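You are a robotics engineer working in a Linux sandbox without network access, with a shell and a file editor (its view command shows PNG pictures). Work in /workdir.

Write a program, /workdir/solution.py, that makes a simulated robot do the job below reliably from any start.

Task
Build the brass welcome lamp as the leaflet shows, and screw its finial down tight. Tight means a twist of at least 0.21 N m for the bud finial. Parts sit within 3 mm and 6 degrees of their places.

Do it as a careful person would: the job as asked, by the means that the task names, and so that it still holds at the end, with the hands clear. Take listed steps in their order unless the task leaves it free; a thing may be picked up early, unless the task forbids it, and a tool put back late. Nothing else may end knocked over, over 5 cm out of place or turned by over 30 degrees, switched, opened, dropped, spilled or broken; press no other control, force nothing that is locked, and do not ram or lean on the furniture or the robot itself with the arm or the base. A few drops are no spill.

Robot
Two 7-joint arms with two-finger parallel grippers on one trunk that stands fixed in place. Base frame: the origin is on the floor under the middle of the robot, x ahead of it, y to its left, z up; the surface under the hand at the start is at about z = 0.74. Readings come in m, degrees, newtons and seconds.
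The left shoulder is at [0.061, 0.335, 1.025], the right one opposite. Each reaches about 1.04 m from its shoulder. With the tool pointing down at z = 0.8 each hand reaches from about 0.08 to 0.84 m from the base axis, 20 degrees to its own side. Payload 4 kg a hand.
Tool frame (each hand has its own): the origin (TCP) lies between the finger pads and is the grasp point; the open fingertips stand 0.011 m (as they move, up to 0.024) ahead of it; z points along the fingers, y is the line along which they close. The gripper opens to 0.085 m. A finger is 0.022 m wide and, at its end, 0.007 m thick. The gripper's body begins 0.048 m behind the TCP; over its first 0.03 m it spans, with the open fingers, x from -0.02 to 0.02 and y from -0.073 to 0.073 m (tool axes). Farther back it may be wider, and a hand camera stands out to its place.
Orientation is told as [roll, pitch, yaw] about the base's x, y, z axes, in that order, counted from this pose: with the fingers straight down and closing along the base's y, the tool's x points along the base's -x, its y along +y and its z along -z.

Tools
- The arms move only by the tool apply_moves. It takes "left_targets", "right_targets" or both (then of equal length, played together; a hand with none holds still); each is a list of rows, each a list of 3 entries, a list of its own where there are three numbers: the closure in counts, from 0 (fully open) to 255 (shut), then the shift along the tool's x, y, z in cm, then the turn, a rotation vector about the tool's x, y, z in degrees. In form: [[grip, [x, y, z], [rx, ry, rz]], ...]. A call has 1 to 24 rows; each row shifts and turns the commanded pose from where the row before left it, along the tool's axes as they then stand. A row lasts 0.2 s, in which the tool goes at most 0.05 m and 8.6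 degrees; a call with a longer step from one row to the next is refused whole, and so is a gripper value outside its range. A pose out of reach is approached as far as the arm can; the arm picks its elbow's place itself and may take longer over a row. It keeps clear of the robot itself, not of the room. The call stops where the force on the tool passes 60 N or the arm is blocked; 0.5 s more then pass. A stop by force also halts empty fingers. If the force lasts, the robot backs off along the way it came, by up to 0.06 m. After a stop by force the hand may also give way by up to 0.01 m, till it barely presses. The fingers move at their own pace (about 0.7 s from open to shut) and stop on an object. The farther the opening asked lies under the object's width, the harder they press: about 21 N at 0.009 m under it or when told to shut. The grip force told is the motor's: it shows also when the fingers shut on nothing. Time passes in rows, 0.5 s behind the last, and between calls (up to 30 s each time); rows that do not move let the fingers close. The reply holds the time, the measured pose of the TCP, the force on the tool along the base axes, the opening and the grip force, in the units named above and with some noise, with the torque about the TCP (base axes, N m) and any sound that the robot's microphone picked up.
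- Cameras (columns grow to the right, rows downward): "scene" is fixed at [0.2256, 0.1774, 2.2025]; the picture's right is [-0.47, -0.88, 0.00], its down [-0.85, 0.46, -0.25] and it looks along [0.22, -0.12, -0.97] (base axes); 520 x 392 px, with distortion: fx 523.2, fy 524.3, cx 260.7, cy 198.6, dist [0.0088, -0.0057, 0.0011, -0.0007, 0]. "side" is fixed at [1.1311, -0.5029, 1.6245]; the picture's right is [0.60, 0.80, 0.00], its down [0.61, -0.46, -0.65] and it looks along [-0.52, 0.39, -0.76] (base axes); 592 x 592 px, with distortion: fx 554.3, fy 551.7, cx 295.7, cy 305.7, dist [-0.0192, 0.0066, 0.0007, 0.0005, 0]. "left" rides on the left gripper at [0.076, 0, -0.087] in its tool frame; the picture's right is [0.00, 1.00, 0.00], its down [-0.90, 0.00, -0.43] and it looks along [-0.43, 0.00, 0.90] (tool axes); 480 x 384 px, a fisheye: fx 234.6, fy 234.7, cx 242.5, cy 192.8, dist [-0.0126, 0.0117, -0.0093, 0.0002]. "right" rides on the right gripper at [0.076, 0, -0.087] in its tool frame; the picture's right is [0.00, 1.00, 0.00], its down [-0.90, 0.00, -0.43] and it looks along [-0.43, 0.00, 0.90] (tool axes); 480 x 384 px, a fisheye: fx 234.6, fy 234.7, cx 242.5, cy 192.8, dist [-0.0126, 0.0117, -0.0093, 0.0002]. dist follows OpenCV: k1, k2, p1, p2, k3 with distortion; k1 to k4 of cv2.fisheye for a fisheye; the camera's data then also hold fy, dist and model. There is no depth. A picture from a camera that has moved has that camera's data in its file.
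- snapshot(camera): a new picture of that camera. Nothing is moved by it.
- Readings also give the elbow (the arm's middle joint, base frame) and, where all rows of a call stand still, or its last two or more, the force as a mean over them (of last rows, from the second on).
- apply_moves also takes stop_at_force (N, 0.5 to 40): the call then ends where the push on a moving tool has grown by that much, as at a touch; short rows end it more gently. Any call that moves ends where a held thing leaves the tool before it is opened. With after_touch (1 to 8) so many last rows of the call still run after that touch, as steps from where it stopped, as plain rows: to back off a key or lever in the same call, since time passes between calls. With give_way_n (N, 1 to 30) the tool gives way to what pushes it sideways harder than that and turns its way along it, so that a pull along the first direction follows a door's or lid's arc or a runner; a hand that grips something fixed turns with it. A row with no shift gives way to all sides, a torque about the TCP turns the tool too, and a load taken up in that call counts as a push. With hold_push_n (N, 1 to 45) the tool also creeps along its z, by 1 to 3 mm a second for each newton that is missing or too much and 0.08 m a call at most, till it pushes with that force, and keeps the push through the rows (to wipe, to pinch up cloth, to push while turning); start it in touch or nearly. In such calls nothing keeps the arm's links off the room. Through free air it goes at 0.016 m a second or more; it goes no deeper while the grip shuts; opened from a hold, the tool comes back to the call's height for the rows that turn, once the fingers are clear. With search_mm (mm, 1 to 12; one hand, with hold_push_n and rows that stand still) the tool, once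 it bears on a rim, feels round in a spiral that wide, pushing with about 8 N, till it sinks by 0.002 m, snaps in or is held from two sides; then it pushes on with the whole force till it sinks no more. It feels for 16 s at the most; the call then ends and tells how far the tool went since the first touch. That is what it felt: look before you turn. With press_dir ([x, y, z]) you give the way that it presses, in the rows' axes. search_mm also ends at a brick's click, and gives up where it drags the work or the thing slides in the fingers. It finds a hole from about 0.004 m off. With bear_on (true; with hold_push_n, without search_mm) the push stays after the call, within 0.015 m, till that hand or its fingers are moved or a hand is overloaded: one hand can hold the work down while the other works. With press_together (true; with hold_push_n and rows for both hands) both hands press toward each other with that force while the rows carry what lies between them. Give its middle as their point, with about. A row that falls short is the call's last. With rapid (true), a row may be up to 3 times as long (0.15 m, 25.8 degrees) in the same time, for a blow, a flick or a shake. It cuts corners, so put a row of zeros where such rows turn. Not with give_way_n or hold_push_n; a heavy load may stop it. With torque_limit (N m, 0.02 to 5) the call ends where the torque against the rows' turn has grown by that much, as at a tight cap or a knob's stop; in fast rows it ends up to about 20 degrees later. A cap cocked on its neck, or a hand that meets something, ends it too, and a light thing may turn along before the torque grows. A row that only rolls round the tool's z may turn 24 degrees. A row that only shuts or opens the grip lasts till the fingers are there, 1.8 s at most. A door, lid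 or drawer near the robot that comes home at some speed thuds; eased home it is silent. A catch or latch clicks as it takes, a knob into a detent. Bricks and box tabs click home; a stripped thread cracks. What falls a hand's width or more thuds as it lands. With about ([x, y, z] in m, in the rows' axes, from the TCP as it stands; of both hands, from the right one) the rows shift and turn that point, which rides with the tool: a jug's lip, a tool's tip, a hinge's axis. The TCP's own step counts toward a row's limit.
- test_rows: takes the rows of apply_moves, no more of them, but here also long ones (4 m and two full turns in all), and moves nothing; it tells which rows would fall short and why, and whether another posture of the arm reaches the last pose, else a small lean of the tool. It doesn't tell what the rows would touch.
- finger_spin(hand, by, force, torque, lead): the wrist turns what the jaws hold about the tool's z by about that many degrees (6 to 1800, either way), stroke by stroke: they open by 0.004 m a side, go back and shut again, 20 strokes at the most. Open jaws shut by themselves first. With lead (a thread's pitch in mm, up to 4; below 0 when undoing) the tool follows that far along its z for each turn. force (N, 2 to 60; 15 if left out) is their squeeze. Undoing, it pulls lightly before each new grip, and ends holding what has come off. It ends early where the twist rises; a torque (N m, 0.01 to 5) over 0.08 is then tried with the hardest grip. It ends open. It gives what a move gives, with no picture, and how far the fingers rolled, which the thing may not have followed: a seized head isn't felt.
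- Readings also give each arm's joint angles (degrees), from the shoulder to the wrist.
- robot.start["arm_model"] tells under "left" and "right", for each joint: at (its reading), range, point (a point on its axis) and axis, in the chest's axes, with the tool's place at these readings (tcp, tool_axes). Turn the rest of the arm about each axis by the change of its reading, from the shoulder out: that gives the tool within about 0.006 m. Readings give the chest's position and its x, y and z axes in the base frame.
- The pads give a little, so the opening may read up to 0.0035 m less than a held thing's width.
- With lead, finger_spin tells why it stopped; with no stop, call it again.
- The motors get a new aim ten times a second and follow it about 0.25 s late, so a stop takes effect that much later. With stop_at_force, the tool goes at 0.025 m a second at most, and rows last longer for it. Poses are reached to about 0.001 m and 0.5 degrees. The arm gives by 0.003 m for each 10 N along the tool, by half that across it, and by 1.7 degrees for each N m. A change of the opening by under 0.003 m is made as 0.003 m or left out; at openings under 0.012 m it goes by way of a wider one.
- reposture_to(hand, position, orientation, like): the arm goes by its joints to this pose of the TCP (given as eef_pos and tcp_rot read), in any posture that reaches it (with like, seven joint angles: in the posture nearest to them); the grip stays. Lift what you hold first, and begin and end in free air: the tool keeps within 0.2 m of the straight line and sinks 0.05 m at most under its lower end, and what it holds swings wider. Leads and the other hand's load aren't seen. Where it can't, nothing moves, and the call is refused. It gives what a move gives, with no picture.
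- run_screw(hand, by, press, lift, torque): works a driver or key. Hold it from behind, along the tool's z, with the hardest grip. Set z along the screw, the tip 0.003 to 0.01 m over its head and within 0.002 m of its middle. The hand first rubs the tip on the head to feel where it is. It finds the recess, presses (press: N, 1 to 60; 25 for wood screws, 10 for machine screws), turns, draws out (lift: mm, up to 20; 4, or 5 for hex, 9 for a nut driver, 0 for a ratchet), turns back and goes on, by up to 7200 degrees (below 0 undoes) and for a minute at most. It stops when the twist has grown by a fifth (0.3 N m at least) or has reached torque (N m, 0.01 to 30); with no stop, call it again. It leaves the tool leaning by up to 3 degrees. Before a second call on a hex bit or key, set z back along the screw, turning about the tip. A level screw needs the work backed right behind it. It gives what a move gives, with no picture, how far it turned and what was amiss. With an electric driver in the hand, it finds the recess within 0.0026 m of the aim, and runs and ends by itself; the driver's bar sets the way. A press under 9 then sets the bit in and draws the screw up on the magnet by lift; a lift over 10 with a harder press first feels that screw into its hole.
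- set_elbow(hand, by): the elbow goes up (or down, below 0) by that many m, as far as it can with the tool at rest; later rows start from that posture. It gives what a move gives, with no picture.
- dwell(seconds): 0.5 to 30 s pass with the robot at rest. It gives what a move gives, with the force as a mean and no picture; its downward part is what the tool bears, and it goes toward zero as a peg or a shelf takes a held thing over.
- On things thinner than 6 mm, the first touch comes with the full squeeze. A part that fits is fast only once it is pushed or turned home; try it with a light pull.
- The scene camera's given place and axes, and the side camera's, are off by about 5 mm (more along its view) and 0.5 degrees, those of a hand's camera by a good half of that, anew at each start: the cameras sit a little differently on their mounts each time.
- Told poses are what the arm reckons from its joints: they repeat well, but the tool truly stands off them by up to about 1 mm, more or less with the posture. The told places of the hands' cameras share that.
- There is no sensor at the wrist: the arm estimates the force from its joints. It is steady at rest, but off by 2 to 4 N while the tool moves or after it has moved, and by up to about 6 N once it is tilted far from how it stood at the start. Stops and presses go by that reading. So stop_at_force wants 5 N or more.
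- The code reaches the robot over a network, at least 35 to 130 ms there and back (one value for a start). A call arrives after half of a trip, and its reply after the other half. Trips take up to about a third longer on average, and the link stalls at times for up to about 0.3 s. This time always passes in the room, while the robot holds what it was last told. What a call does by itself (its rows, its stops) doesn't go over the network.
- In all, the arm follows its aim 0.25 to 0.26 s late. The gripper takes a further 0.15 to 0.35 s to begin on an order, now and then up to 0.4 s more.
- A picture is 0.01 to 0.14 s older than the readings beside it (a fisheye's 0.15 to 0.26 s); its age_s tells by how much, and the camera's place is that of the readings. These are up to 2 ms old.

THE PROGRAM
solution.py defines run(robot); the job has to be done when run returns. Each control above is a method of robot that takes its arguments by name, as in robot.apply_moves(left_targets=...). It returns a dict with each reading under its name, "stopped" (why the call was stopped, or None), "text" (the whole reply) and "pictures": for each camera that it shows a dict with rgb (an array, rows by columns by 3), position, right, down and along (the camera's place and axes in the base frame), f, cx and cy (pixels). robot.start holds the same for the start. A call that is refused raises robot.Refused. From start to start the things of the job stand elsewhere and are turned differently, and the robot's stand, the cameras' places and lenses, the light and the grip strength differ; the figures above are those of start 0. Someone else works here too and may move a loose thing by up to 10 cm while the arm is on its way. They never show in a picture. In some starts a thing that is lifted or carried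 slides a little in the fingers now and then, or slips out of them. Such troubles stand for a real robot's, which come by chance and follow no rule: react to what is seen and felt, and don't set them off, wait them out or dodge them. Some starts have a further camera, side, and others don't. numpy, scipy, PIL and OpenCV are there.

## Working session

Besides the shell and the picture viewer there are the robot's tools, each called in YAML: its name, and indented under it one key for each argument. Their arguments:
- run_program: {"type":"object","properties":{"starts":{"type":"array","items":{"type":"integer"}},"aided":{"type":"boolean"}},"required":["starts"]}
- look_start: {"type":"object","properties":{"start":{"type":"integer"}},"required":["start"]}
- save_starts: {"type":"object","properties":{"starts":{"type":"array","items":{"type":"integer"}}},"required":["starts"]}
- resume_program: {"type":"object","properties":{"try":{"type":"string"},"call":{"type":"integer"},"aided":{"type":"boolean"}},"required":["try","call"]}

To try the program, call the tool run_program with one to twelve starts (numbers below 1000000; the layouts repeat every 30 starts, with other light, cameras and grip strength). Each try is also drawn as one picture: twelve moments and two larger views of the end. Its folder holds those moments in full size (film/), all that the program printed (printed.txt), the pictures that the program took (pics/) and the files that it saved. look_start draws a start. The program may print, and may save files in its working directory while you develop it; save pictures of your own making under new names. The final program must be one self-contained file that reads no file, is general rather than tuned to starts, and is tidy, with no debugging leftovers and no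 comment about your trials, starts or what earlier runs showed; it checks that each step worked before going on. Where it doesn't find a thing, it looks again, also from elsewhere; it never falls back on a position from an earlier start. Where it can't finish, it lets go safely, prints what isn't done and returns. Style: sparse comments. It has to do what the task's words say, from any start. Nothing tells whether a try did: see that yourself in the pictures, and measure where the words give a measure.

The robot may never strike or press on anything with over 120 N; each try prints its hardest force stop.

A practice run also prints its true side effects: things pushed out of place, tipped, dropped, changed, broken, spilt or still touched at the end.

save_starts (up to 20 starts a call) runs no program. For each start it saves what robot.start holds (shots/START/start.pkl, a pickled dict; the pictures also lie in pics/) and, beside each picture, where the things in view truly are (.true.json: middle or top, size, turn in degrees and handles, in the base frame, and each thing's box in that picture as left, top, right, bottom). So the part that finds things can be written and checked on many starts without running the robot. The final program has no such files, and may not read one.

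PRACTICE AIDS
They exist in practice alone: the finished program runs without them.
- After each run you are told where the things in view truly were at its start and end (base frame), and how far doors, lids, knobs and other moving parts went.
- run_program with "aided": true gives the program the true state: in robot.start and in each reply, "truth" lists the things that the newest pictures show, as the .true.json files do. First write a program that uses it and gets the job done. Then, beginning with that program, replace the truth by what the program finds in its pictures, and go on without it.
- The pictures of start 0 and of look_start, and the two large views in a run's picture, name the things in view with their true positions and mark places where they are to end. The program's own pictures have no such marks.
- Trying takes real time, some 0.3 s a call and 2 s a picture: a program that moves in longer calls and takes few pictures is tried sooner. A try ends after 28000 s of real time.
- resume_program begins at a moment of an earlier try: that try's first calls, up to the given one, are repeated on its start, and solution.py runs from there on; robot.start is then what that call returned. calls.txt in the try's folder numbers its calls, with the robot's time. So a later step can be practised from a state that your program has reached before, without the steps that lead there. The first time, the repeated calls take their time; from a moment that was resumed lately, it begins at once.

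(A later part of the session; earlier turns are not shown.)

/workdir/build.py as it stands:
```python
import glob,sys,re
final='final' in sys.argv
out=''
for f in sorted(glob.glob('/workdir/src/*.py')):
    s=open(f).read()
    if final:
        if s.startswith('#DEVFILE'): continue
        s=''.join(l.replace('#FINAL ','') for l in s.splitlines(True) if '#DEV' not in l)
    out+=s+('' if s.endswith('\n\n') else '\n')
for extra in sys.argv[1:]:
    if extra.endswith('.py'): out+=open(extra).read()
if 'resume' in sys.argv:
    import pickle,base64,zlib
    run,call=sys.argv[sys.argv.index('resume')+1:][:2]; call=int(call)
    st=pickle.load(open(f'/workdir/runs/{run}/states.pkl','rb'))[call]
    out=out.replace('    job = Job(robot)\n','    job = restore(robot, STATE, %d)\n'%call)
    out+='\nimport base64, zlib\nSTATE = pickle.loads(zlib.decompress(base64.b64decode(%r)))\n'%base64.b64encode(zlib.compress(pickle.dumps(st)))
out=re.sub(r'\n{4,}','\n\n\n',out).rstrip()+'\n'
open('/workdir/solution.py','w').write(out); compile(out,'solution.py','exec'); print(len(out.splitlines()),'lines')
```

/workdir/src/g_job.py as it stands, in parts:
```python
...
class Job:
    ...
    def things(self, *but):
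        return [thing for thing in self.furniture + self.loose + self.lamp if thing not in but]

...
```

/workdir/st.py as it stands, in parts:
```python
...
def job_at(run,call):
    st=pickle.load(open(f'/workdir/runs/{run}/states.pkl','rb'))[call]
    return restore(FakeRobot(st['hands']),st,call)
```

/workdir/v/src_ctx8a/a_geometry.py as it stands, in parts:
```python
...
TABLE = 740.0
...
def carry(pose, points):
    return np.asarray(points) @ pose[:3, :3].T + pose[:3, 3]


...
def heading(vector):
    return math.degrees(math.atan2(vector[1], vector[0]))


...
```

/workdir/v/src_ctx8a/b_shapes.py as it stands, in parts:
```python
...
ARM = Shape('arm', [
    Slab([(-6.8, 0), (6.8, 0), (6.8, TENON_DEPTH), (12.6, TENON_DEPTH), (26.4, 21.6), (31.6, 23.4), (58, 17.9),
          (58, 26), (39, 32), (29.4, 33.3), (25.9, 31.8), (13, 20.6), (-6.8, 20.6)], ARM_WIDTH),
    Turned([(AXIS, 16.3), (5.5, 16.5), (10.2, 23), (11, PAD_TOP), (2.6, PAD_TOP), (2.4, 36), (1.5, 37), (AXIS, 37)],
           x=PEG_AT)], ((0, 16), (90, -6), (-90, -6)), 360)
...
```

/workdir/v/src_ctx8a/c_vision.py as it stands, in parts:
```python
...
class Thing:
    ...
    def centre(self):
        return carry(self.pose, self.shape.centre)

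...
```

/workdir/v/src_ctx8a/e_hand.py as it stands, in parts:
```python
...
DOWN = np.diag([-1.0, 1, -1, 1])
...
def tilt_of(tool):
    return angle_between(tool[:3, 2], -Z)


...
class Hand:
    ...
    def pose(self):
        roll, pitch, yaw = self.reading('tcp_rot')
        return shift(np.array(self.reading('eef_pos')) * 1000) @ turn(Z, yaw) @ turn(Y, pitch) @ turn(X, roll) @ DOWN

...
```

```bash
cd /workdir; cat src/e_hand.py; cat st.py; cat t27.py; cat drops.py
```

```text
# ---------------------------------------------------------------- moving a hand

DOWN = np.diag([-1.0, 1, -1, 1])
UPPER_ARM, FOREARM, WRIST = 420.8, 314.3, 309.5
MID_RANGE = np.array([0, 0, 0, 81.2, 0, 61, 0])
HALF_RANGE = np.array([95, 180, 1, 57.7, 120, 49, 158])
LEVERS = np.array([13, 13, 0, 10, 5.5, 5.5, 5])


class Setback(Exception):
    """A step went wrong in a way that a fresh look may mend."""


def tilt_of(tool):
    return angle_between(tool[:3, 2], -Z)


def above(pose, height):
    return shift(height * Z) @ pose


class Hand:
    def __init__(self, robot, name):
        self.robot, self.name, self.readings = robot, name, robot.start
        self.side = 1 if name == 'left' else -1
        self.shoulder = np.array(robot.start['chest position']) * 1000 + [60, 330 * self.side, 0]
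        self.home = shift(380, 480 * self.side, 1110) @ turn(Z, 180) @ DOWN
        self.camera = Camera(robot.start['pictures'][name], self.pose)
        self.asked, self.held, self.grip, self.way_out = self.opening, None, None, None

    def reading(self, name):
        return self.readings[f'{self.name}_{name}']

    @property
    def pose(self):
        roll, pitch, yaw = self.reading('tcp_rot')
        return shift(np.array(self.reading('eef_pos')) * 1000) @ turn(Z, yaw) @ turn(Y, pitch) @ turn(X, roll) @ DOWN

    @property
    def opening(self):
        return min(self.reading('width') * 1000, FULL_OPENING)

    def posture(self, tool):
        """The joint angles for that pose with the elbow up."""
        way = tool[:3, 3] - WRIST * tool[:3, 2] - self.shoulder
        azimuth, span = heading(way), min(max(math.sqrt(way @ way), 110), 735)
        lean = math.degrees(math.atan2(math.hypot(way[0], way[1]), way[2])
                            - math.acos((UPPER_ARM ** 2 + span ** 2 - FOREARM ** 2) / (2 * UPPER_ARM * span)))
        bend = math.degrees(math.acos((span ** 2 - UPPER_ARM ** 2 - FOREARM ** 2) / (2 * UPPER_ARM * FOREARM)))
        wrist = (turn(Y, -lean - bend) @ turn(Z, -azimuth) @ tool)[:3, :3]
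        flex = math.degrees(math.acos(min(wrist[2, 2], 1)))
        return np.array([azimuth, lean, 0, bend, heading(wrist[:2, 2]), flex, heading((wrist[2, 0], -wrist[2, 1]))])

    def tool_at(self, angles):
        azimuth, lean, _, bend, twist, flex, roll = angles
        elbow = shift(self.shoulder) @ turn(Z, azimuth) @ turn(Y, lean) @ shift(UPPER_ARM * Z) @ turn(Y, bend)
        return elbow @ shift(FOREARM * Z) @ turn(Z, twist) @ turn(Y, flex) @ turn(Z, roll - 180) @ shift(WRIST * Z)

    def strain(self, tool):
        """About 0 in the middle of the joints' ranges, 1 and more near their ends, infinite beyond."""
        if length(tool[:3, 3] - WRIST * tool[:3, 2] - self.shoulder) > 721:
            return math.inf
        angles = self.posture(tool)
        if (np.abs(angles - MID_RANGE) > HALF_RANGE).any():
            return math.inf
        return (((angles - MID_RANGE) / (0.95 * HALF_RANGE)) ** 4).sum()

    def reaches(self, poses):
        return all(self.strain(pose) < math.inf for pose in poses)

    def forearm(self, tool):
        """Points along the forearm, in the tool frame."""
        twist, flex, roll = self.posture(tool)[4:]
        way = (turn(Z, 180 - roll) @ turn(Y, -flex))[:3, 2]
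        return -WRIST * Z - np.outer((50, 120, 190), way)

    def call(self, control, /, **arguments):
        try:
            self.readings = getattr(self.robot, control)(**arguments)
        except self.robot.Refused as reason:
            raise Setback(f'a move was refused: {reason}') from None
        note_call(self, control, arguments)  #DEV
        stopped = self.readings['stopped']
        if self.held and (self.opening < self.grip.width - 5.5 or 'left the tool' in (stopped or '')):
            self.held = None
            raise Setback(f'the {self.name} hand lost what it held')
        return stopped

    def row(self, start, end):
        step = inverse(start) @ end
        count = round(255 * (1 - np.clip(self.asked / FULL_OPENING, 0, 1)))
        return [count, (step[:3, 3] / 10).tolist(), rotation_of(step).tolist()]

    def send(self, poses, **options):
        poses = [self.pose, *poses]
        rows = [self.row(start, end) for start, end in zip(poses, poses[1:])]
        for first in range(0, len(rows), 24):
            stopped = self.call('apply_moves', **{f'{self.name}_targets': rows[first:first + 24]}, **options)
            if stopped:
                return stopped
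        return None

    def follow(self, poses):
        stopped = self.send(poses)
        if not stopped and 5 < length(self.pose[:3, 3] - poses[-1][:3, 3]) < 30:
            stopped = self.send(between(self.pose, poses[-1], 8.0))
        if stopped or length(self.pose[:3, 3] - poses[-1][:3, 3]) > 10:
            raise Setback(f'the {self.name} hand did not get through: {stopped}')

    def move(self, goal, step=25.0):
        self.follow(between(self.pose, goal, step))

    def settle(self, goal, tolerance=0.35):
        for _ in range(4):
            error = step_between(self.pose, goal, np.zeros(3))
            if length(error[:3]) < tolerance and length(error[3:]) < 0.4:
                break
            self.move(goal, 10.0)

    def come_down(self, goal):
        """Stops just over the goal, in steps that each make good the last one's error."""
        for height, step in ((9, 10.0), (6.5, 3.0), (4.5, 3.0), (2.5, 3.0)):
            self.move(above(goal, height), step)

    def feel(self, goal, force, step):
        """Moves till the goal or a touch, and tells whether there was a touch."""
        return bool(self.send(between(self.pose, goal, step), stop_at_force=force))

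    def press_down(self, level):
        """Lowers the held part with no pull to the side, and tells whether it came to rest at about that level."""
        for _ in range(4):
            if self.pose[2, 3] > level + 6:
                self.feel(above(self.pose, level + 4 - self.pose[2, 3]), 9, 5.0)
        for force in (6, 9, 12):
            self.feel(above(self.pose, max(level - 3 - self.pose[2, 3], -10)), force, 0.7)
            note('seated', self.pose[2, 3] - level)  #DEV
            if self.pose[2, 3] < level + 1.8:
                break
        return self.pose[2, 3] < level + 2.8

    def set_opening(self, opening):
        self.asked = opening
        self.send([self.pose])

    def spin(self, angle, torque):
        """Screws what lies between the fingers down by that angle, and tells whether the twist stopped it."""
        stopped = self.call('finger_spin', hand=self.name, by=angle, force=20, torque=torque, lead=PITCH)
        self.asked = self.opening
        return 'twist' in (stopped or '')

    def let_go(self):
        self.held = None
        if self.grip:
            self.set_opening(max(self.grip.opening, self.opening))
        self.grip = None

    def back_out(self):
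        """Goes straight to the pose from which the hand came into a tight place."""
        if self.way_out is not None:
            self.move(self.way_out, 8.0 if self.held else 12.0)
        self.way_out = None

    def view(self, rgb, tool):
        return View(rgb, self.camera, tool, gripper(self.opening + 1.5 * bool(self.held)), self.held)

    def look(self):
        self.send([self.pose])
        rgb = np.asarray(self.robot.snapshot(camera=self.name)['pictures'][self.name]['rgb'])
        CALLS[0] += 1  #DEV
        view = self.view(rgb, self.pose)
        note_view(view)  #DEV
        return view

    def straighten(self):
        """Brings the arm home in the posture that the plans assume."""
        angles = self.posture(self.home) * [-self.side, 1, 1, 1, self.side, 1, self.side]
        self.call('reposture_to', hand=self.name, position=(self.home[:3, 3] / 1000).tolist(),
                  orientation=[0, 0, 180], like=angles.tolist())

    def as_thing(self):
        return Thing(gripper(self.opening), self.pose)


# ---------------------------------------------------------------- keeping clear

FAR = 14.0
CRUISE = TABLE + 110


def table_clearance(tool, opening):
    shape = gripper(opening)
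    return (carry(tool, shape.corners)[..., 2].min(1) - shape.room).min() - TABLE


class Obstacles:
    def __init__(self, things):
        self.skins = [carry(thing.pose, thing.shape.skin) for thing in things]
        self.centres = np.array([thing.centre for thing in things]).reshape(-1, 3)
        self.radii = np.array([thing.shape.radius for thing in things])

    def clearance(self, hand, tool, opening, held=None):
        """How far the hand, its forearm and what it holds stay from the things, up to FAR."""
        shape, forearm = gripper(opening), hand.forearm(tool)
        lows, highs = np.r_[shape.lows, forearm - 50], np.r_[shape.highs, forearm + 50]
        room, least = np.r_[shape.room, 5, 5, 5], FAR
        centres = uncarry(tool, self.centres)
        near = box_distance(centres[:, None], lows, highs) - self.radii[:, None] - room < FAR
        for index in np.flatnonzero(near.any(1)):
            boxes, points = near[index], uncarry(tool, self.skins[index])
            points = points[((points > lows[boxes].min(0) - 20) & (points < highs[boxes].max(0) + 20)).all(1)]
            if len(points):
                least = min(least, (box_distance(points[:, None], lows[boxes], highs[boxes]) - room[boxes]).min())
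        if held:
            for index in np.flatnonzero(length(centres - held.centre) - self.radii < held.shape.radius + FAR):
                least = min(least, held.distance(uncarry(tool, self.skins[index])).min())
        return least

    def allow(self, hand, poses, margin):
        """Whether the hand can go through these poses without unwinding its wrist or coming too near."""
        if not hand.reaches(poses) or np.abs(np.diff([*map(hand.posture, poses)], axis=0)).max(initial=0) > 60:
            return False
        return all(self.clearance(hand, pose, hand.opening, hand.held) >= margin for pose in poses)


def lifted(hand, tool, level):
    """The pose raised to that level, and drawn toward the shoulder if it is then out of reach."""
    tool = above(tool, max(level - tool[2, 3], 0))
    inward = unit((hand.shoulder - tool[:3, 3]) * [1, 1, 0])
    return next((pose for pose in (shift(inward * far) @ tool for far in range(0, 200, 20))
                 if hand.strain(pose) < 2.2), tool)


def route(hand, goal, obstacles):
    """Poses that lead the hand to the goal, as low and as direct as the things allow, or None."""
    start = hand.pose
    if not hand.reaches([goal]):
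        return None

    def leg(first, last, margin):
        for winding in (0, 1) if margin > 8 else (0,):
            poses = between(first, last, 25.0 if hand.held else 35.0, winding)
            if obstacles.allow(hand, [first, *poses], margin):
                return poses
        return None

    margins = [min(obstacles.clearance(hand, pose, hand.opening, hand.held) - 1.5, 10) for pose in (start, goal)]
    lowest = max(min(start[2, 3], goal[2, 3]), CRUISE)
    for level in sorted({lowest, *(level for level in (930, 990, 1050, 1110) if level > lowest)}):
        stops, poses = [start, lifted(hand, start, level), lifted(hand, goal, level), goal], []
        for first, last, margin in zip(stops, stops[1:], (margins[0], 10, margins[1])):
            part = leg(first, last, margin)
            if part is None:
                break
            poses += part
        else:
            return poses

    def free(pose):
        far = [length(pose[:3, 3] - end[:3, 3]) for end in (start, goal)]
        margin = min(10, margins[0] + 0.08 * far[0], margins[1] + 0.08 * far[1])
        floor = min(CRUISE, start[2, 3] + 0.3 * far[0], goal[2, 3] + 0.3 * far[1]) - 2
        inside = pose[2, 3] > floor and pose[0, 3] > 280 and tilt_of(pose) < 70
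        return inside and obstacles.clearance(hand, pose, hand.opening, hand.held) >= margin

    return wander(hand, start, goal, free)


def wander(hand, start, goal, free):
    """A way of free poses, found by growing a tree of random steps from each end till the two meet."""

    def leg(first, last):
        count = int(np.abs(last - first) @ LEVERS / 20) + 1
        poses = [hand.tool_at(angles) for angles in np.linspace(first, last, count + 1)[1:]]
        return poses if all(free(pose) for phase in (2, 0, 1, 3) for pose in poses[phase::4]) else None

    random = np.random.default_rng(0)
    trees = [[(hand.posture(pose), [pose])] for pose in (start, goal)]
    for attempt in range(800):
        tree, far_tree = trees[attempt % 2], trees[1 - attempt % 2]
        angles, poses = tree[int(len(tree) * random.random() ** 2)]
        aim = nudged(poses[-1], random.normal((0, 0, 35, 0, 0, 0), (45, 45, 35, 12, 12, 15)), poses[-1][:3, 3])
        step = hand.reaches([aim]) and leg(angles, hand.posture(aim))
        if step:
            tree.append((hand.posture(aim), poses + step))
            far_angles, far_poses = min(far_tree, key=lambda node: np.abs(node[0] - tree[-1][0]) @ LEVERS)
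            link = leg(tree[-1][0], far_angles)
            if link:
                poses = poses + step + link + far_poses[-2::-1]
                poses = poses[::-1] if attempt % 2 else poses
                return poses[2:-1:2] + [goal]
    return None
from dev import *
import dev as _d; exec(open("/workdir/src/z_devlog.py").read().replace("LOG = open(\x27log.txt\x27, \x27w\x27)","LOG = sys.stdout"),vars(_d)); from dev import *
class FakeRobot:
    def __init__(s,hands):
        s.start={'time':0,'text':'','stopped':None}
        for h in hands:
            n=h['name']; s.start.update({n+'_eef_pos':h['home'][:3,3]/1000,n+'_tcp_rot':[0,0,180],n+'_width':0.0853})
    def dwell(s,**k): return s.start
def job_at(run,call):
    st=pickle.load(open(f'/workdir/runs/{run}/states.pkl','rb'))[call]
    return restore(FakeRobot(st['hands']),st,call)
from st import *
import dev
def trial(job,part):
    job.pick=lambda plan:(print('   pick tilt',round(tilt_of(plan.part.pose@plan.grip.pose)),plan.way,plan.grip[1:]),False)[1]
    for k in range(4):
        t0=time.time(); b=job.boldness
        try: job.unblock([part])
        except Setback as e: print(e); break
        print('   %.1fs'%(time.time()-t0))
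        if job.boldness==b: break
    job.boldness=0
if __name__=='__main__':
    job=job_at('028_start11',541); trial(job,[p for p in job.loose if p.shape is ARM][0])
    job=job_at('028_start8',1291); cup=job.loose[0]
    for at,tilt in (((535,-141,768),145),((650,-300,753),180),((650,-300,756),63)):
        cup.pose=shift(*at)@turn(Y,-tilt)@shift(-CUP.centre); print('cup',tilt); trial(job,cup)
    job.lamp=job.lamp[:1]
    for shape in (BELL,BALL,HUB,CAP,SPOOL):
        for rest in shape.rests[1:]:
            p=Thing(shape,shift(650,-300,TABLE)@turn(Z,40)@rest); job.loose=[p]; print(shape.name,round(tilt_of(rest@DOWN))); trial(job,p)

# practice only: lets parts fall during the carry, to exercise the recoveries
MAX_SETBACKS = 60
_send, _advance, RNG, DROPS, STUCK = Hand.send, Job.advance, [None], collections.Counter(), [0]
CHANCE = {BELL: 0.7, LARGE_DISH: 0.7, BALL: 0.6, HUB: 0.7, CAP: 0.7, SPOOL: 0.6, SMALL_DISH: 0.8, FINIAL: 0.6, ARM: 0.3, CUP: 0.35}
def send(self, poses, **options):
    if RNG[0] is None: RNG[0] = np.random.default_rng(int(abs(self.pose[:3, 3]).sum() * 1000))
    held = self.held
    if held and not hasattr(held, 'fuse'):
        held.fuse = int(RNG[0].integers(4, 19)) if RNG[0].random() < CHANCE[held.shape] / (1 + DROPS[held.shape] * (2 if held.shape not in (ARM, CUP) else 0.2)) and self.way_out is not None else 10 ** 6
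    if held and options: held.fuse = 10 ** 6
    if held and len(poses) > 1:
        if len(poses) > held.fuse:
            n = held.fuse
            if n: _send(self, poses[:n])
            DROPS[held.shape] += 1; note('DROP', held.shape.name, (self.pose @ held.pose)[:3, 3], 'tilt', round(tilt_of(self.pose @ held.pose @ DOWN)))
            self.asked, self.held = min(self.opening + 12, FULL_OPENING), None
            _send(self, poses[n:n + 3])
            raise Setback('dropped on purpose')
        held.fuse -= len(poses)
    return _send(self, poses, **options)
def advance(self):
    if self.unsure:
        STUCK[0] += 1
        if STUCK[0] > 7: raise KeyboardInterrupt
    n = len(self.lamp); _advance(self)
    if len(self.lamp) > n: STUCK[0] = 0
Hand.send, Job.advance, _run = send, advance, run
def run(robot):
    try: _run(robot)
    except KeyboardInterrupt: print('stuck')
    print('drops', {s.name: n for s, n in DROPS.items()})
```

```bash
cd /workdir; python3 build.py; for s in 58 61 62; do echo == $s; grep -v '^ \.' runs/035_start$s/log.txt | grep -E 'DROP|SETBACK|SET ASIDE|HAND OVER|BOLDER|STEP' | tail -22 | cut -c1-200; done
```

```text
2139 lines
== 58
BOLDER 4.5
SETBACK the arm lies where neither hand can take it 
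STEP survey call 1514 cpu 605 clock 2631 MB 376
STEP arm call 1570 cpu 638 clock 2729 MB 387
BOLDER 0.0
STEP arm call 1570 cpu 640 clock 2730 MB 387
BOLDER 1.5
STEP arm call 1570 cpu 641 clock 2732 MB 387
BOLDER 3.0
STEP arm call 1570 cpu 643 clock 2733 MB 387
BOLDER 4.5
SETBACK the arm lies where neither hand can take it 
STEP survey call 1570 cpu 644 clock 2735 MB 387
STEP arm call 1626 cpu 688 clock 2842 MB 393
BOLDER 0.0
STEP arm call 1626 cpu 689 clock 2844 MB 393
BOLDER 1.5
STEP arm call 1626 cpu 690 clock 2845 MB 393
BOLDER 3.0
STEP arm call 1626 cpu 692 clock 2847 MB 393
BOLDER 4.5
SETBACK the arm lies where neither hand can take it 
== 61
BOLDER 4.5
SETBACK the arm lies where neither hand can take it 
STEP survey call 1320 cpu 496 clock 2281 MB 350
STEP arm call 1376 cpu 518 clock 2373 MB 351
BOLDER 0.0
STEP arm call 1376 cpu 518 clock 2374 MB 351
BOLDER 1.5
STEP arm call 1376 cpu 518 clock 2374 MB 351
BOLDER 3.0
STEP arm call 1376 cpu 518 clock 2374 MB 351
BOLDER 4.5
SETBACK the arm lies where neither hand can take it 
STEP survey call 1376 cpu 518 clock 2374 MB 351
STEP arm call 1432 cpu 543 clock 2462 MB 362
BOLDER 0.0
STEP arm call 1432 cpu 543 clock 2462 MB 362
BOLDER 1.5
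STEP arm call 1432 cpu 543 clock 2462 MB 362
BOLDER 3.0
STEP arm call 1432 cpu 543 clock 2462 MB 362
BOLDER 4.5
SETBACK the arm lies where neither hand can take it 
== 62
BOLDER 4.5
SETBACK the arm lies where neither hand can take it 
STEP survey call 2015 cpu 979 clock 3513 MB 403
STEP arm call 2071 cpu 1027 clock 3627 MB 411
BOLDER 0.0
STEP arm call 2071 cpu 1030 clock 3631 MB 411
BOLDER 1.5
STEP arm call 2071 cpu 1034 clock 3635 MB 411
BOLDER 3.0
STEP arm call 2071 cpu 1038 clock 3639 MB 411
BOLDER 4.5
SETBACK the arm lies where neither hand can take it 
STEP survey call 2071 cpu 1042 clock 3642 MB 411
STEP arm call 2127 cpu 1084 clock 3753 MB 411
BOLDER 0.0
STEP arm call 2127 cpu 1088 clock 3757 MB 411
BOLDER 1.5
STEP arm call 2127 cpu 1091 clock 3761 MB 411
BOLDER 3.0
STEP arm call 2127 cpu 1095 clock 3765 MB 411
BOLDER 4.5
SETBACK the arm lies where neither hand can take it 
```

```bash
cd /workdir; cat dump.py; cat build.py; cat src/z_devlog.py; for s in 58 60; do echo == $s; grep -v '^ \.' runs/035_start$s/log.txt | awk '/DROP/{b=""} {b=b"\n"$0} END{print b}' | grep -v BOLDER | head -42 | cut -c1-260; done
```

```text
"""python3 dump.py RUN fit [fit...] : overlays of recorded fits -> v/d.png"""
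from dev import *
SH={s.name:s for s in (*KIT,RACK,LEAFLET)}
Camera.size=np.array([480,384])
def load_dump(run):
    D=pickle.load(open(f'/workdir/runs/{run}/dump.pkl','rb')); C={}
    for n,c in D['cameras'].items(): C[n]=Camera.__new__(Camera); vars(C[n]).update(c)
    class Lazy(dict):
        def __missing__(s,n):
            v=D['views'][n]; s[n]=View(cv2.imdecode(v['rgb'],1),C[v['hand']],v['tool'],gripper(v['opening']),v['held'] and Thing(SH[v['held'][0]],v['held'][1])); s[n].number=n; return s[n]
    return D,C,Lazy()
def get_fit(D,V,k):
    f=D['fits'][k]; views=[V[n].in_tool_frame() if f['local'] else V[n] for n in f['views']]
    return Thing(SH[f['shape']],f['pose'],f['spread']),views,[Thing(SH[n],p) for n,p in f['others'] if not np.allclose(p,f['before']) and not np.allclose(p,f['pose'])]
def surveys(run):
    """lists of the views of each survey"""
    D,C,V=load_dump(run); L=open(f'/workdir/runs/{run}/log.txt').read().split('\n'); out=[]; last=0
    for l in L:
        if l.startswith(' .'): last=int(l.split()[0][1:])
        if l.startswith('survey'): out.append([n for n in sorted(D['views']) if n<=last+1][-16:])
    return D,C,V,out
if __name__=='__main__':
    D,C,V=load_dump(sys.argv[1]); ims=[]
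    for k in sys.argv[2:]:
        k,_,sel=k.partition(':'); t,views,others=get_fit(D,V,int(k))
        if sel: views=[views[int(c)] for c in sel]
        for v in views:
            im=draw(v,[t],others,size=(400,400)); cv2.putText(im,f'{k}/{v.number}',(3,14),0,0.5,(255,255,255),1); ims.append(im)
    mont(ims,'/workdir/v/d.png',min(3,len(ims)))
import glob,sys,re
final='final' in sys.argv
out=''
for f in sorted(glob.glob('/workdir/src/*.py')):
    s=open(f).read()
    if final:
        if s.startswith('#DEVFILE'): continue
        s=''.join(l.replace('#FINAL ','') for l in s.splitlines(True) if '#DEV' not in l)
    out+=s+('' if s.endswith('\n\n') else '\n')
for extra in sys.argv[1:]:
    if extra.endswith('.py'): out+=open(extra).read()
if 'resume' in sys.argv:
    import pickle,base64,zlib
    run,call=sys.argv[sys.argv.index('resume')+1:][:2]; call=int(call)
    st=pickle.load(open(f'/workdir/runs/{run}/states.pkl','rb'))[call]
    out=out.replace('    job = Job(robot)\n','    job = restore(robot, STATE, %d)\n'%call)
    out+='\nimport base64, zlib\nSTATE = pickle.loads(zlib.decompress(base64.b64decode(%r)))\n'%base64.b64encode(zlib.compress(pickle.dumps(st)))
out=re.sub(r'\n{4,}','\n\n\n',out).rstrip()+'\n'
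open('/workdir/solution.py','w').write(out); compile(out,'solution.py','exec'); print(len(out.splitlines()),'lines')
#DEVFILE
import pickle, time, sys, resource, traceback
LOG = open('log.txt', 'w')
VIEWS, FITS = {}, []
np.set_printoptions(precision=1, suppress=True, linewidth=200)
def note(*a):
    print(*a, file=LOG); LOG.flush()
CALLS = [0, 0]
MAX_SETBACKS = 10
Camera.size = np.array([480, 384])
def note_call(hand, control, arguments):
    CALLS[0] += 1
    r = hand.readings; rows = arguments.get(hand.name + '_targets', [])
    opts = {k: v for k, v in arguments.items() if k not in ('hand', 'camera', hand.name + '_targets', 'position', 'orientation', 'like')}
    q = np.array(hand.reading('joint angles')) * [-hand.side, 1, hand.side, 1, hand.side, 1, hand.side]; mine = hand.posture(hand.pose)
    extra = ' | '.join(l for l in r['text'].split('\n') if l.strip() and not l.startswith(('left', 'right', 'chest', 'time', 'truth', 'stopped in row')) and 'centre' not in l)[:700] if control not in ('snapshot',) else ''
    stopped = (r['stopped'] or '').replace('the force on the tool changed by as much as was asked', 'TOUCH').split('; the commanded')[0].replace('stopped in ', '')
    dq = '' if mine is None or np.abs(q - mine).max() < 12 else 'q %s %s' % (q.round().astype(int), mine.round().astype(int))
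    note(' .%d' % CALLS[0], hand.name[0], control[:4], len(rows), opts or '', 't%.0f' % r['time'], hand.pose[:3, 3], 'F', np.array(hand.reading('ft_force')), 'w%.1f' % hand.opening, 'M', np.array(hand.reading('moment')).round(2).tolist(), dq, stopped, extra)
def note_view(view):
    view.number = CALLS[0]
    VIEWS[view.number] = dict(rgb=cv2.imencode('.png', view.rgb)[1], camera=view.camera, tool=view.tool, opening=2 * view.fingers.lows[0, 1], held=view.held and (view.held.shape.name, view.held.pose))
def note_fit(tag, thing, views, others, score, before, keep=None):
    d = step_between(before, thing.pose, np.zeros(3))
    note('fit', len(FITS), tag, getattr(thing.shape, 'name', ''), 'score %.2f' % score, 'at', thing.pose[:3, 3], 'moved', d, 'doubt', getattr(thing, 'doubt', np.zeros(6))[:3].round(2).tolist())
    FITS.append(dict(tag=tag, shape=thing.shape.name, pose=thing.pose, before=before, spread=thing.spread, score=score, local=bool(np.allclose(views[0].tool, np.eye(4))), views=[v.number for v in views], others=[(o.shape.name, o.pose) for o in others if hasattr(o.shape, 'name')]))
def note_save(job):
    V = {n: dict(v, camera=None, hand=[h.name for h in job.hands if h.camera is v['camera']][0]) for n, v in VIEWS.items()}
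    pickle.dump(dict(views=V, fits=FITS, cameras={h.name: vars(h.camera) for h in job.hands}), open('dump.pkl', 'wb'))
    pickle.dump(STATES, open('states.pkl', 'wb'))
STATES = {}
SHAPES = {s.name: s for s in (*KIT, RACK, LEAFLET)}
def note_state(job, step):
    pack = lambda things: [(t.shape.name, t.pose, t.spread) for t in things]
    note('STEP', step, 'call', CALLS[0], 'cpu %.0f' % time.process_time(), 'clock %.0f' % (time.time() - T0), 'MB', resource.getrusage(0).ru_maxrss // 1024)
    if step == 'survey': note_save(job)
    STATES[CALLS[0]] = copy.deepcopy(dict(step=step, things={k: pack(getattr(job, k)) for k in ('furniture', 'loose', 'lamp', 'doubtful')},
        rest={k: v for k, v in vars(job).items() if k not in ('furniture', 'loose', 'lamp', 'robot', 'hands', 'doubtful', 'askew')},
        hands=[dict({k: v for k, v in vars(h).items() if k not in ('robot', 'camera', 'readings', 'held', 'grip')}, camera=vars(h.camera), held=h.held and pack([h.held])[0], grip=h.grip and tuple(h.grip)) for h in job.hands]))
T0 = time.time()
def restore(robot, state, call):
    job = Job.__new__(Job); job.robot = robot; job.unsure, job.prepared, job.tight, job.boldness, job.failures = False, True, False, 0.0, []; vars(job).update(state['rest']); job.askew, job.doubtful = [], [Thing(SHAPES[p[0]], *p[1:]) for p in [state.get('pending')] if p]; job.hands = []; CALLS[0] = call
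    for k, things in state['things'].items(): setattr(job, k, [Thing(SHAPES[n], p, s) for n, p, s in things])
    for h in state['hands']:
        hand = Hand.__new__(Hand); vars(hand).update(h); hand.robot, hand.readings = robot, robot.start
        hand.held = h['held'] and Thing(SHAPES[h['held'][0]], *h['held'][1:]); hand.grip = h.get('grip') and Grip(*h['grip']); hand.way_out = h.get('way_out')
        hand.camera = Camera.__new__(Camera); vars(hand.camera).update(h['camera']); job.hands.append(hand)
    readings = robot.dwell(seconds=0.5); CALLS[0] += 1
    for hand in job.hands: hand.readings = readings
    return job
== 58

DROP arm [ 387.3 -175.2  773. ] tilt 16
SETBACK dropped on purpose 
STEP survey call 1032 cpu 383 clock 1781 MB 342
SHOWS arm 0.73 [ 1.3  1.1 -0.9 -0.1 -0.4 -0.7]
SHOWS arm 0.67 [ 1.5  1.5 -1.6  0.  -0.6  0.5]
SHOWS arm 0.74 [ 0.5  0.7 -0.2  0.2  0.1 -0. ]
SECOND LOOK oil cup [ 836.9 -240.   753. ] 0.72 0.72 0 0
SECOND LOOK oil cup [746.6   9.4 752.9] 0.66 0.66 0 0
SECOND LOOK oil cup [ 676.9 -257.8  753. ] 0.71 0.71 0 0
SECOND LOOK oil cup [ 741.7 -288.8  753. ] 0.69 0.70 0 0
SECOND LOOK oil cup [ 548.3 -395.4  752.9] 0.69 0.69 0 0
SECOND LOOK oil cup [395.1 -60.2 753.1] 0.69 0.68 0 0
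SECOND LOOK small dish [637.5 469.4 749.6] 0.70 0.70 0 0
SECOND LOOK finial [683.4 171.1 755.9] 0.61 0.62 90 94
SECOND LOOK arm [ 364.3 -186.3  748. ] 0.70 0.71 90 89
SECOND LOOK arm [590.4 -23.1 749. ] 0.68 0.67 91 92
SECOND LOOK arm [568.2 -27.7 750. ] 0.65 0.61 85 85
survey [('oil cup', 837, -240, 753, 1.07, 0), ('oil cup', 747, 9, 753, 1.03, 0), ('oil cup', 677, -258, 753, 1.03, 0), ('oil cup', 742, -289, 753, 1.02, 0), ('oil cup', 548, -395, 753, 0.99, 0), ('oil cup', 395, -60, 753, 0.89, 0), ('spool sleeve', 460, 244, 7
STEP arm call 1089 cpu 419 clock 1882 MB 350
HAND OVER [ 364.3 -186.3  748. ] left (array([580., 120., 850.]), Grip(pose=array([[ 1. ,  0. ,  0. , 62.2],
       [ 0. , -1. ,  0. ,  0. ],
       [ 0. ,  0. , -1. , 46.5],
       [ 0. ,  0. ,  0. ,  1. ]]), width=22, opening=32, cost=0.5))
fit 137 grasp arm score 0.69 at [ 383.  -153.9  744.6] moved [ 3.2 -2.1  0.   0.  -0.  -0.7] doubt [0.19, 0.32, 0.37]
fit 138 confirm arm score 0.68 at [ 383.  -153.9  744.6] moved [-0.  -0.1  0.   0.  -0.   0. ] doubt [0.19, 0.32, 0.37]
fit 139 confirm arm score 0.65 at [ 383.  -153.8  744.7] moved [-0.   0.2  0.1  0.  -0.   0. ] doubt [0.14, 0.24, 0.35]
SETBACK the left hand lost what it held 
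STEP survey call 1109 cpu 422 clock 1917 MB 350
SHOWS arm 0.74 [ 1.3  0.8 -1.5 -0.8 -0.4 -0.5]
SHOWS arm 0.73 [ 1.7  1.4 -1.5 -0.  -0.9  0.7]
SHOWS arm 0.65 [ 0.2  0.4 -0.4  0.2  0.1 -0.6]
SECOND LOOK oil cup [ 677.2 -257.7  753. ] 0.71 0.71 0 0
SECOND LOOK oil cup [745.9   9.1 753. ] 0.69 0.71 0 54
SECOND LOOK oil cup [395.1 -59.9 753.1] 0.68 0.68 0 0
SECOND LOOK oil cup [ 548.7 -395.4  752.9] 0.70 0.70 0 0
SECOND LOOK oil cup [ 742.4 -288.6  753.1] 0.68 0.68 0 55
SECOND LOOK finial [683.4 171.1 756. ] 0.63 0.64 90 94
SECOND LOOK arm [ 370.8 -158.   748. ] 0.68 0.70 90 88
SECOND LOOK arm [590.3 -23.1 748.6] 0.63 0.62 92 92
survey [('oil cup', 837, -240, 753, 1.08, 0), ('oil cup', 677, -258, 753, 1.04, 0), ('oil cup', 746, 9, 753, 1.02, 0), ('oil cup', 395, -60, 753, 1.02, 0), ('oil cup', 549, -395, 753, 1.02, 0), ('oil cup', 742, -289, 753, 0.98, 0), ('small dish', 637, 469, 750
STEP arm call 1165 cpu 461 clock 2051 MB 356
== 60

DROP arm [ 699.5 -575.2  787.9] tilt 16
SETBACK dropped on purpose 
STEP survey call 530 cpu 230 clock 1021 MB 292
SHOWS arm 0.79 [ 0.  -0.4 -1.1 -0.9  0.9  0.3]
SECOND LOOK oil cup [ 515.9 -145.2  752.9] 0.72 0.71 0 0
SECOND LOOK finial [ 444.8 -105.9  756. ] 0.64 0.65 90 90
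SECOND LOOK arm [ 705.4 -624.6  751.4] 0.50 0.50 16 16
survey [('oil cup', 799, 48, 753, 1.08, 0), ('oil cup', 720, -307, 753, 1.08, 0), ('oil cup', 637, -233, 753, 1.07, 0), ('oil cup', 795, -256, 753, 1.04, 0), ('oil cup', 646, -311, 753, 1.04, 0), ('oil cup', 516, -145, 753, 0.99, 0), ('spool sleeve', 786, 364,
STEP arm call 588 cpu 254 clock 1098 MB 310
ADD arm [ 445.7 -258.9  751.4] left [ 6.6 19.6  0. ] cost 0.48 way [0. 0. 1.]
fit 89 grasp arm score 0.69 at [ 484.6 -259.8  742.9] moved [ 1.9  0.1  0.1  0.  -0.   0.4] doubt [0.49, 0.24, 0.39]
fit 90 confirm arm score 0.70 at [ 484.6 -259.8  743. ] moved [ 0.  -0.   0.1  0.  -0.  -0. ] doubt [0.49, 0.25, 0.39]
fit 91 confirm arm score 0.74 at [ 484.5 -259.5  743.1] moved [-0.1  0.3  0.1 -0.   0.   0.1] doubt [0.37, 0.15, 0.38]
fit 92 check_hold arm score 0.81 at [15.8  0.1 41.6] moved [-0.1  0.3  0.3  0.1 -0.5  0. ] doubt [0.24, 0.3, 0.26]
fit 93 check_hold arm score 0.81 at [15.9 -0.  41.6] moved [ 0.   0.2  0.3  0.3 -0.6 -0. ] doubt [0.88, 0.34, 1.3]
fit 94 check_hold arm score 0.81 at [15.8  0.1 41.8] moved [-0.  -0.   0.1  0.1 -0.2 -0.1] doubt [0.24, 0.3, 0.26]
fit 95 aim large dish score 0.89 at [583.6 -15.3 803.8] moved [ 0.7 -0.   0.3 -0.  -0.   0.1] doubt [0.17, 0.17, 0.25]
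fit 96 aim hub score 0.71 at [583.7 -14.9 861.6] moved [ 0.3 -0.4 -0.   0.   0.1 -0.2] doubt [0.19, 0.18, 0.49]
fit 97 check_hold arm score 0.72 at [15.7  0.1 41.7] moved [-0.1  0.  -0.1 -0.   0.1  0.5] doubt [0.2, 0.22, 0.24]
fit 98 check_hold arm score 0.72 at [15.2  0.1 42.5] moved [-0.6  0.   0.8  0.1 -0.4  0.5] doubt [0.6, 0.25, 0.9]
fit 99 check_hold arm score 0.72 at [15.7  0.1 41.7] moved [-0.  -0.   0.   0.1  0.   0.1] doubt [0.2, 0.22, 0.24]
peck -0.2 0 off line [-0.  -0.5 -9.1]
seated -1.1657979738268978
fit 100 add arm score 0.80 at [577.6   9.1 865.8] moved [-0.3 -1.8  0.2 -0.9 -0.2 -0.2] doubt [0.4, 0.79, 0.89]
PLACED arm [-0.2 -1.5 -0.4 -0.9 -0.2 -0.2]
STEP arm call 633 cpu 255 clock 1162 MB 310
ADD arm [ 705.4 -624.6  751.4] right [ 6.6 19.6  0.1] cost 0.56 way [0. 0. 1.]
fit 101 grasp arm score 0.39 at [ 696.6 -659.6  742.8] moved [-5.1  1.7 -0.  -0.  -0.  -3.9] doubt [0.44, 0.64, 0.4]
fit 102 confirm arm score 0.36 at [ 696.5 -659.6  742.8] moved [-0.1  0.1 -0.  -0.   0.  -0.1] doubt [0.43, 0.68, 0.4]
fit 103 confirm arm score 0.26 at [ 696.3 -659.4  742.8] moved [-0.1  0.1 -0.  -0.  -0.  -0.1] doubt [0.31, 0.48, 0.4]
SETBACK the arm is not where it was expected 
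STEP survey call 648 cpu 255 clock 1178 MB 310
SHOWS arm 0.82 [-0.4 -0.  -0.9 -0.8  0.8  0.7]
SHOWS arm 0.78 [-0.5  1.5 -0.8 -0.8 -0.1 -0.2]
SECOND LOOK oil cup [ 720.  -307.2  753. ] 0.70 0.70 0 0
SECOND LOOK finial [ 444.7 -105.9  756.1] 0.68 0.68 90 90
SECOND LOOK arm [ 704.7 -623.3  751.4] 0.56 0.56 16 16
survey [('oil cup', 799, 48, 753, 1.09, 0), ('oil cup', 637, -233, 753, 1.06, 0), ('oil cup', 720, -307, 753, 1.05, 0), ('oil cup', 795, -256, 753, 1.04, 0), ('oil cup', 646, -311, 753, 1.03, 0), ('oil cup', 516, -145, 753, 1.02, 0), ('finial', 445, -106, 756,
STEP arm call 706 cpu 290 clock 1272 MB 316
ADD arm [ 704.7 -623.3  751.4] right [ 6.6 19.6  0. ] cost 0.55 way [0. 0. 1.]
fit 104 grasp arm score 0.46 at [ 706.5 -661.2  742.8] moved [ 5.  -1.1  0.   0.   0.   3.9] doubt [0.29, 0.68, 0.39]
```

```bash
cd /workdir; ls runs/035_start58 runs/035_start58/pics | head -20; ls runs/035_start58/pics | tail -5; python3 dump.py 035_start60 101 103:2; cp v/d.png v/d60.png; grep -v '^ \.' runs/035_start58/log.txt | awk '/DROP/{b=""} {b=b"\n"$0} END{print b}' | grep -v -E 'BOLDER|SHOWS|SECOND|^survey|^   ' | sed -n 10,60p | cut -c1-200
```

```text
runs/035_start58:
calls.txt
dump.pkl
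film
film.png
log.txt
pics
printed.txt
solution.py
states.pkl

runs/035_start58/pics:
000_left.json
000_left.png
000_right.json
000_right.png
000_scene.json
000_scene.png
000_side.json
000_side.png
989_right.png
992_right.json
992_right.png
997_right.json
997_right.png
SETBACK the left hand lost what it held 
STEP survey call 1109 cpu 422 clock 1917 MB 350
STEP arm call 1165 cpu 461 clock 2051 MB 356
HAND OVER [ 370.8 -158.   748. ] left (array([580., 120., 850.]), Grip(pose=array([[ 1. ,  0. ,  0. , 62.2],
fit 140 grasp arm score 0.70 at [ 392.  -127.4  744.6] moved [ 2.1 -2.1  0.   0.  -0.  -0.1] doubt [0.19, 0.32, 0.37]
fit 141 confirm arm score 0.69 at [ 392.  -127.4  744.6] moved [-0. -0.  0.  0.  0. -0.] doubt [0.19, 0.32, 0.37]
fit 142 confirm arm score 0.66 at [ 392.1 -127.3  744.7] moved [ 0.1  0.1  0.   0.  -0.   0.2] doubt [0.14, 0.23, 0.35]
fit 143 check_hold arm score 0.67 at [  2.5 -10.4  21.5] moved [ 0.1 -0.2 -0.1  0.1 -0.1  0.2] doubt [0.26, 0.2, 0.26]
fit 144 check_hold arm score 0.68 at [  2.4 -10.5  21.6] moved [-0.1 -0.3  0.   0.4 -0.8  0.4] doubt [0.43, 0.28, 1.35]
fit 145 check_hold arm score 0.68 at [  2.6 -10.4  21.4] moved [ 0.   0.  -0.1  0.1 -0.2 -0. ] doubt [0.29, 0.2, 0.26]
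fit 146 check_hold arm score 0.70 at [  2.7 -10.5  21.5] moved [ 0.1 -0.1  0.1  0.1  0.1  0. ] doubt [0.24, 0.19, 0.26]
fit 147 check_hold arm score 0.73 at [  2.5 -10.4  21.7] moved [-0.  -0.   0.3  0.6 -0.4  0. ] doubt [0.41, 0.29, 1.39]
fit 148 check_hold arm score 0.70 at [  2.7 -10.5  21.4] moved [ 0.   0.  -0.   0.1 -0.  -0. ] doubt [0.23, 0.19, 0.26]
fit 149 grasp arm score 0.74 at [579.2 119.1 851.6] moved [-0.6 -1.1  1.9 -0.  -0.2  0.1] doubt [0.9, 1.03, 1.14]
fit 150 confirm arm score 0.75 at [579.4 118.7 852.2] moved [ 0.2 -0.4  0.6  0.1  0.2  0.1] doubt [0.89, 1.01, 1.13]
fit 151 confirm arm score 0.77 at [579.6 117.8 852.7] moved [ 0.2 -0.9  0.5 -0.3  0.1  0.3] doubt [0.78, 0.76, 0.82]
fit 152 check_hold arm score 0.64 at [-61.9   0.1  45.8] moved [ 0.1 -0.2  0.1 -0.  -0.   0.2] doubt [0.33, 0.35, 0.33]
fit 153 check_hold arm score 0.63 at [-61.9   0.2  45.2] moved [ 0.1 -0.1 -0.6  0.  -0.4  0.1] doubt [1.44, 0.46, 1.88]
fit 154 check_hold arm score 0.66 at [-61.8  -0.3  46. ] moved [ 0.1 -0.4  0.1 -0.   0.1  0.4] doubt [0.33, 0.34, 0.33]
fit 155 check_hold arm score 0.70 at [-61.7  -0.1  46. ] moved [ 0.   0.3  0.1 -0.1  0.1 -0.4] doubt [0.36, 0.28, 0.36]
fit 156 check_hold arm score 0.79 at [-59.4   0.1  50. ] moved [ 2.4  0.4  4.  -0.3  4.1 -0.5] doubt [1.13, 0.38, 1.25]
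fit 157 check_hold arm score 0.70 at [-61.7   0.1  46.1] moved [ 0.   0.1  0.1 -0.1  0.  -0.2] doubt [0.36, 0.27, 0.36]
fit 158 put_down arm score 0.79 at [627.3 314.1 742.8] moved [ 1.8  1.3  0.   0.  -0.   0.2] doubt [0.53, 0.38, 0.39]
STEP arm call 1226 cpu 464 clock 2143 MB 356
ADD arm [595.3 295.5 751.5] right [ 6.6 19.6  0.1] cost 0.65 way [0. 0. 1.]
fit 159 grasp arm score 0.68 at [626.  312.9 742.9] moved [-1.2 -1.1  0.1  0.   0.   0. ] doubt [0.3, 0.25, 0.39]
fit 160 confirm arm score 0.69 at [626.  312.9 743. ] moved [-0.  -0.   0.1 -0.   0.  -0. ] doubt [0.3, 0.25, 0.39]
fit 161 confirm arm score 0.74 at [626.1 312.9 743.1] moved [ 0.1 -0.   0.1  0.   0.   0. ] doubt [0.26, 0.19, 0.38]
fit 162 check_hold arm score 0.67 at [ 9.6  0.1 45.6] moved [ 0.1 -0.4  0.2  0.1 -0.1 -0.5] doubt [0.27, 0.29, 0.31]
fit 163 check_hold arm score 0.75 at [ 3.7 -0.  49.4] moved [ -5.8  -0.6   4.    0.4 -10.3  -0.5] doubt [0.94, 0.42, 1.23]
fit 164 check_hold arm score 0.69 at [ 9.6  0.1 45.7] moved [ 0.  -0.   0.1  0.1 -0.1 -0.1] doubt [0.26, 0.29, 0.3]
fit 165 aim large dish score 0.74 at [485.7 110.  804.1] moved [-0.4 -0.5  0.7  0.  -0.  -2.4] doubt [0.19, 0.19, 0.26]
fit 166 aim hub score 0.73 at [484.6 109.2 862.6] moved [ 0.2  0.9  0.6  0.1 -0.2  0.1] doubt [0.19, 0.2, 0.53]
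fit 167 check_hold arm score 0.50 at [ 9.7 -0.2 45.5] moved [ 0.1 -0.3 -0.2 -0.2  0.3  0.6] doubt [0.2, 0.22, 0.27]
fit 168 check_hold arm score 0.63 at [11.3 -0.1 42.5] moved [ 1.7 -0.2 -3.2 -0.5  2.9  0.4] doubt [0.7, 0.38, 0.62]
SLID arm 0.50 0.63 [ 0.4  0.1 -1.8 -0.3  2.6 -0.1]
fit 169 check_hold arm score 0.58 at [11.  -0.1 43.3] moved [-0.3  0.   0.8  0.5 -1.3 -1.3] doubt [0.2, 0.21, 0.24]
peck -0.2 0 off line [-0.3  0.3 -8.4]
seated 2.170139076078385
seated 1.9701390760783397
seated 1.4701390760784534
fit 170 add arm score 0.79 at [498.3  86.4 866.5] moved [ 0.5  0.2  0.1  0.4  0.2 -1. ] doubt [0.36, 0.51, 0.9]
PLACED arm [ 0.  -0.2 -0.2  0.4  0.2 -1. ]
STEP arm call 1278 cpu 465 clock 2215 MB 356
SET ASIDE arm [590.3 -23.1 748.6] to [560.5 275.8] left (80, 85.3, 0.65) can_take tilt 92 90
fit 171 grasp arm score 0.57 at [553.  -29.7 744.9] moved [ 0.2 -1.3 -0.8  2.6 -1.   0.5] doubt [0.51, 0.44, 0.69]
fit 172 confirm arm score 0.56 at [553.  -29.8 744.6] moved [ 0.  -0.1 -0.3  1.1 -0.3  0.2] doubt [0.51, 0.44, 0.7]
SETBACK the fingers met something on the way to the arm 
STEP survey call 1290 cpu 469 clock 2234 MB 356
STEP arm call 1346 cpu 495 clock 2320 MB 370
STEP arm call 1346 cpu 497 clock 2321 MB 370
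```

View /workdir/v/d60.png

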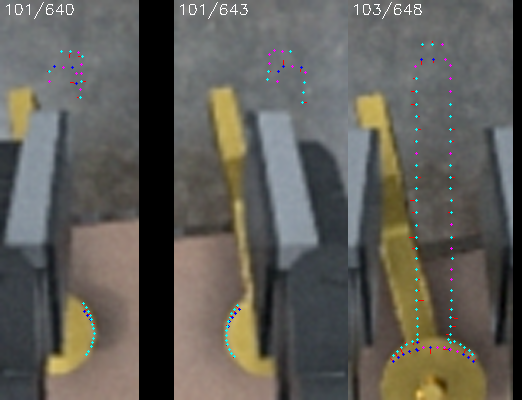

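```bash
cd /workdir; cat > top.py <<'EOF'
from st import *
def top(job,centre,span=220,extra=(),px=440):
    im=np.full((px,px,3),255,np.uint8); k=px/(2*span)
    def uv(p): return np.c_[px/2-(p[:,1]-centre[1])*k, px/2-(p[:,0]-centre[0])*k].astype(int)
    lo,hi=job.table; c=uv(np.array([lo,hi])); cv2.rectangle(im,tuple(map(int,c[0])),tuple(map(int,c[1])),(150,150,150),1)
    for t in job.things()+list(extra):
        p=carry(t.pose,t.shape.skin); p=p[np.argsort(p[:,2])]
        for (u,v),z in zip(uv(p),p[:,2]):
            h=min((z-TABLE)/200,1); col=(255*h,80,255*(1-h)) if t not in extra else (0,180,0)
            if 0<=u<px and 0<=v<px: cv2.circle(im,(int(u),int(v)),1,tuple(map(int,col)),-1)
    return im
if __name__=='__main__':
    ims=[]
    for run,call in (('035_start58',1626),('035_start61',1432),('035_start62',2127)):
        job=job_at(run,call); arms=[p for p in job.loose if p.shape is ARM]
        print(run,job.table,job.lamp[0].pose[:2,3],len(job.lamp),[(p.centre.round(),round(tilt_of(p.pose@DOWN)),round(heading(p.pose[:3,0]))) for p in arms])
        ims.append(top(job,arms[0].centre))
    cv2.imwrite('v/top.png',np.hstack(ims)[...,::-1])
EOF
python3 top.py; python3 dump.py 035_start58 171 172:0
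```

```text
035_start58 [array([ 331., -522.]), array([1030.,  678.])] [486.  110.3] 9 [(array([595., -26., 748.]), 92, -21), (array([572., -28., 749.]), 79, 128)]
035_start61 [array([ 331., -666.]), array([1027.,  531.])] [566.6 -40.9] 10 [(array([811., -42., 748.]), 98, -76)]
035_start62 [array([ 334., -618.]), array([1030.,  579.])] [580.5   8.9] 10 [(array([ 551., -111.,  748.]), 90, -163)]
```

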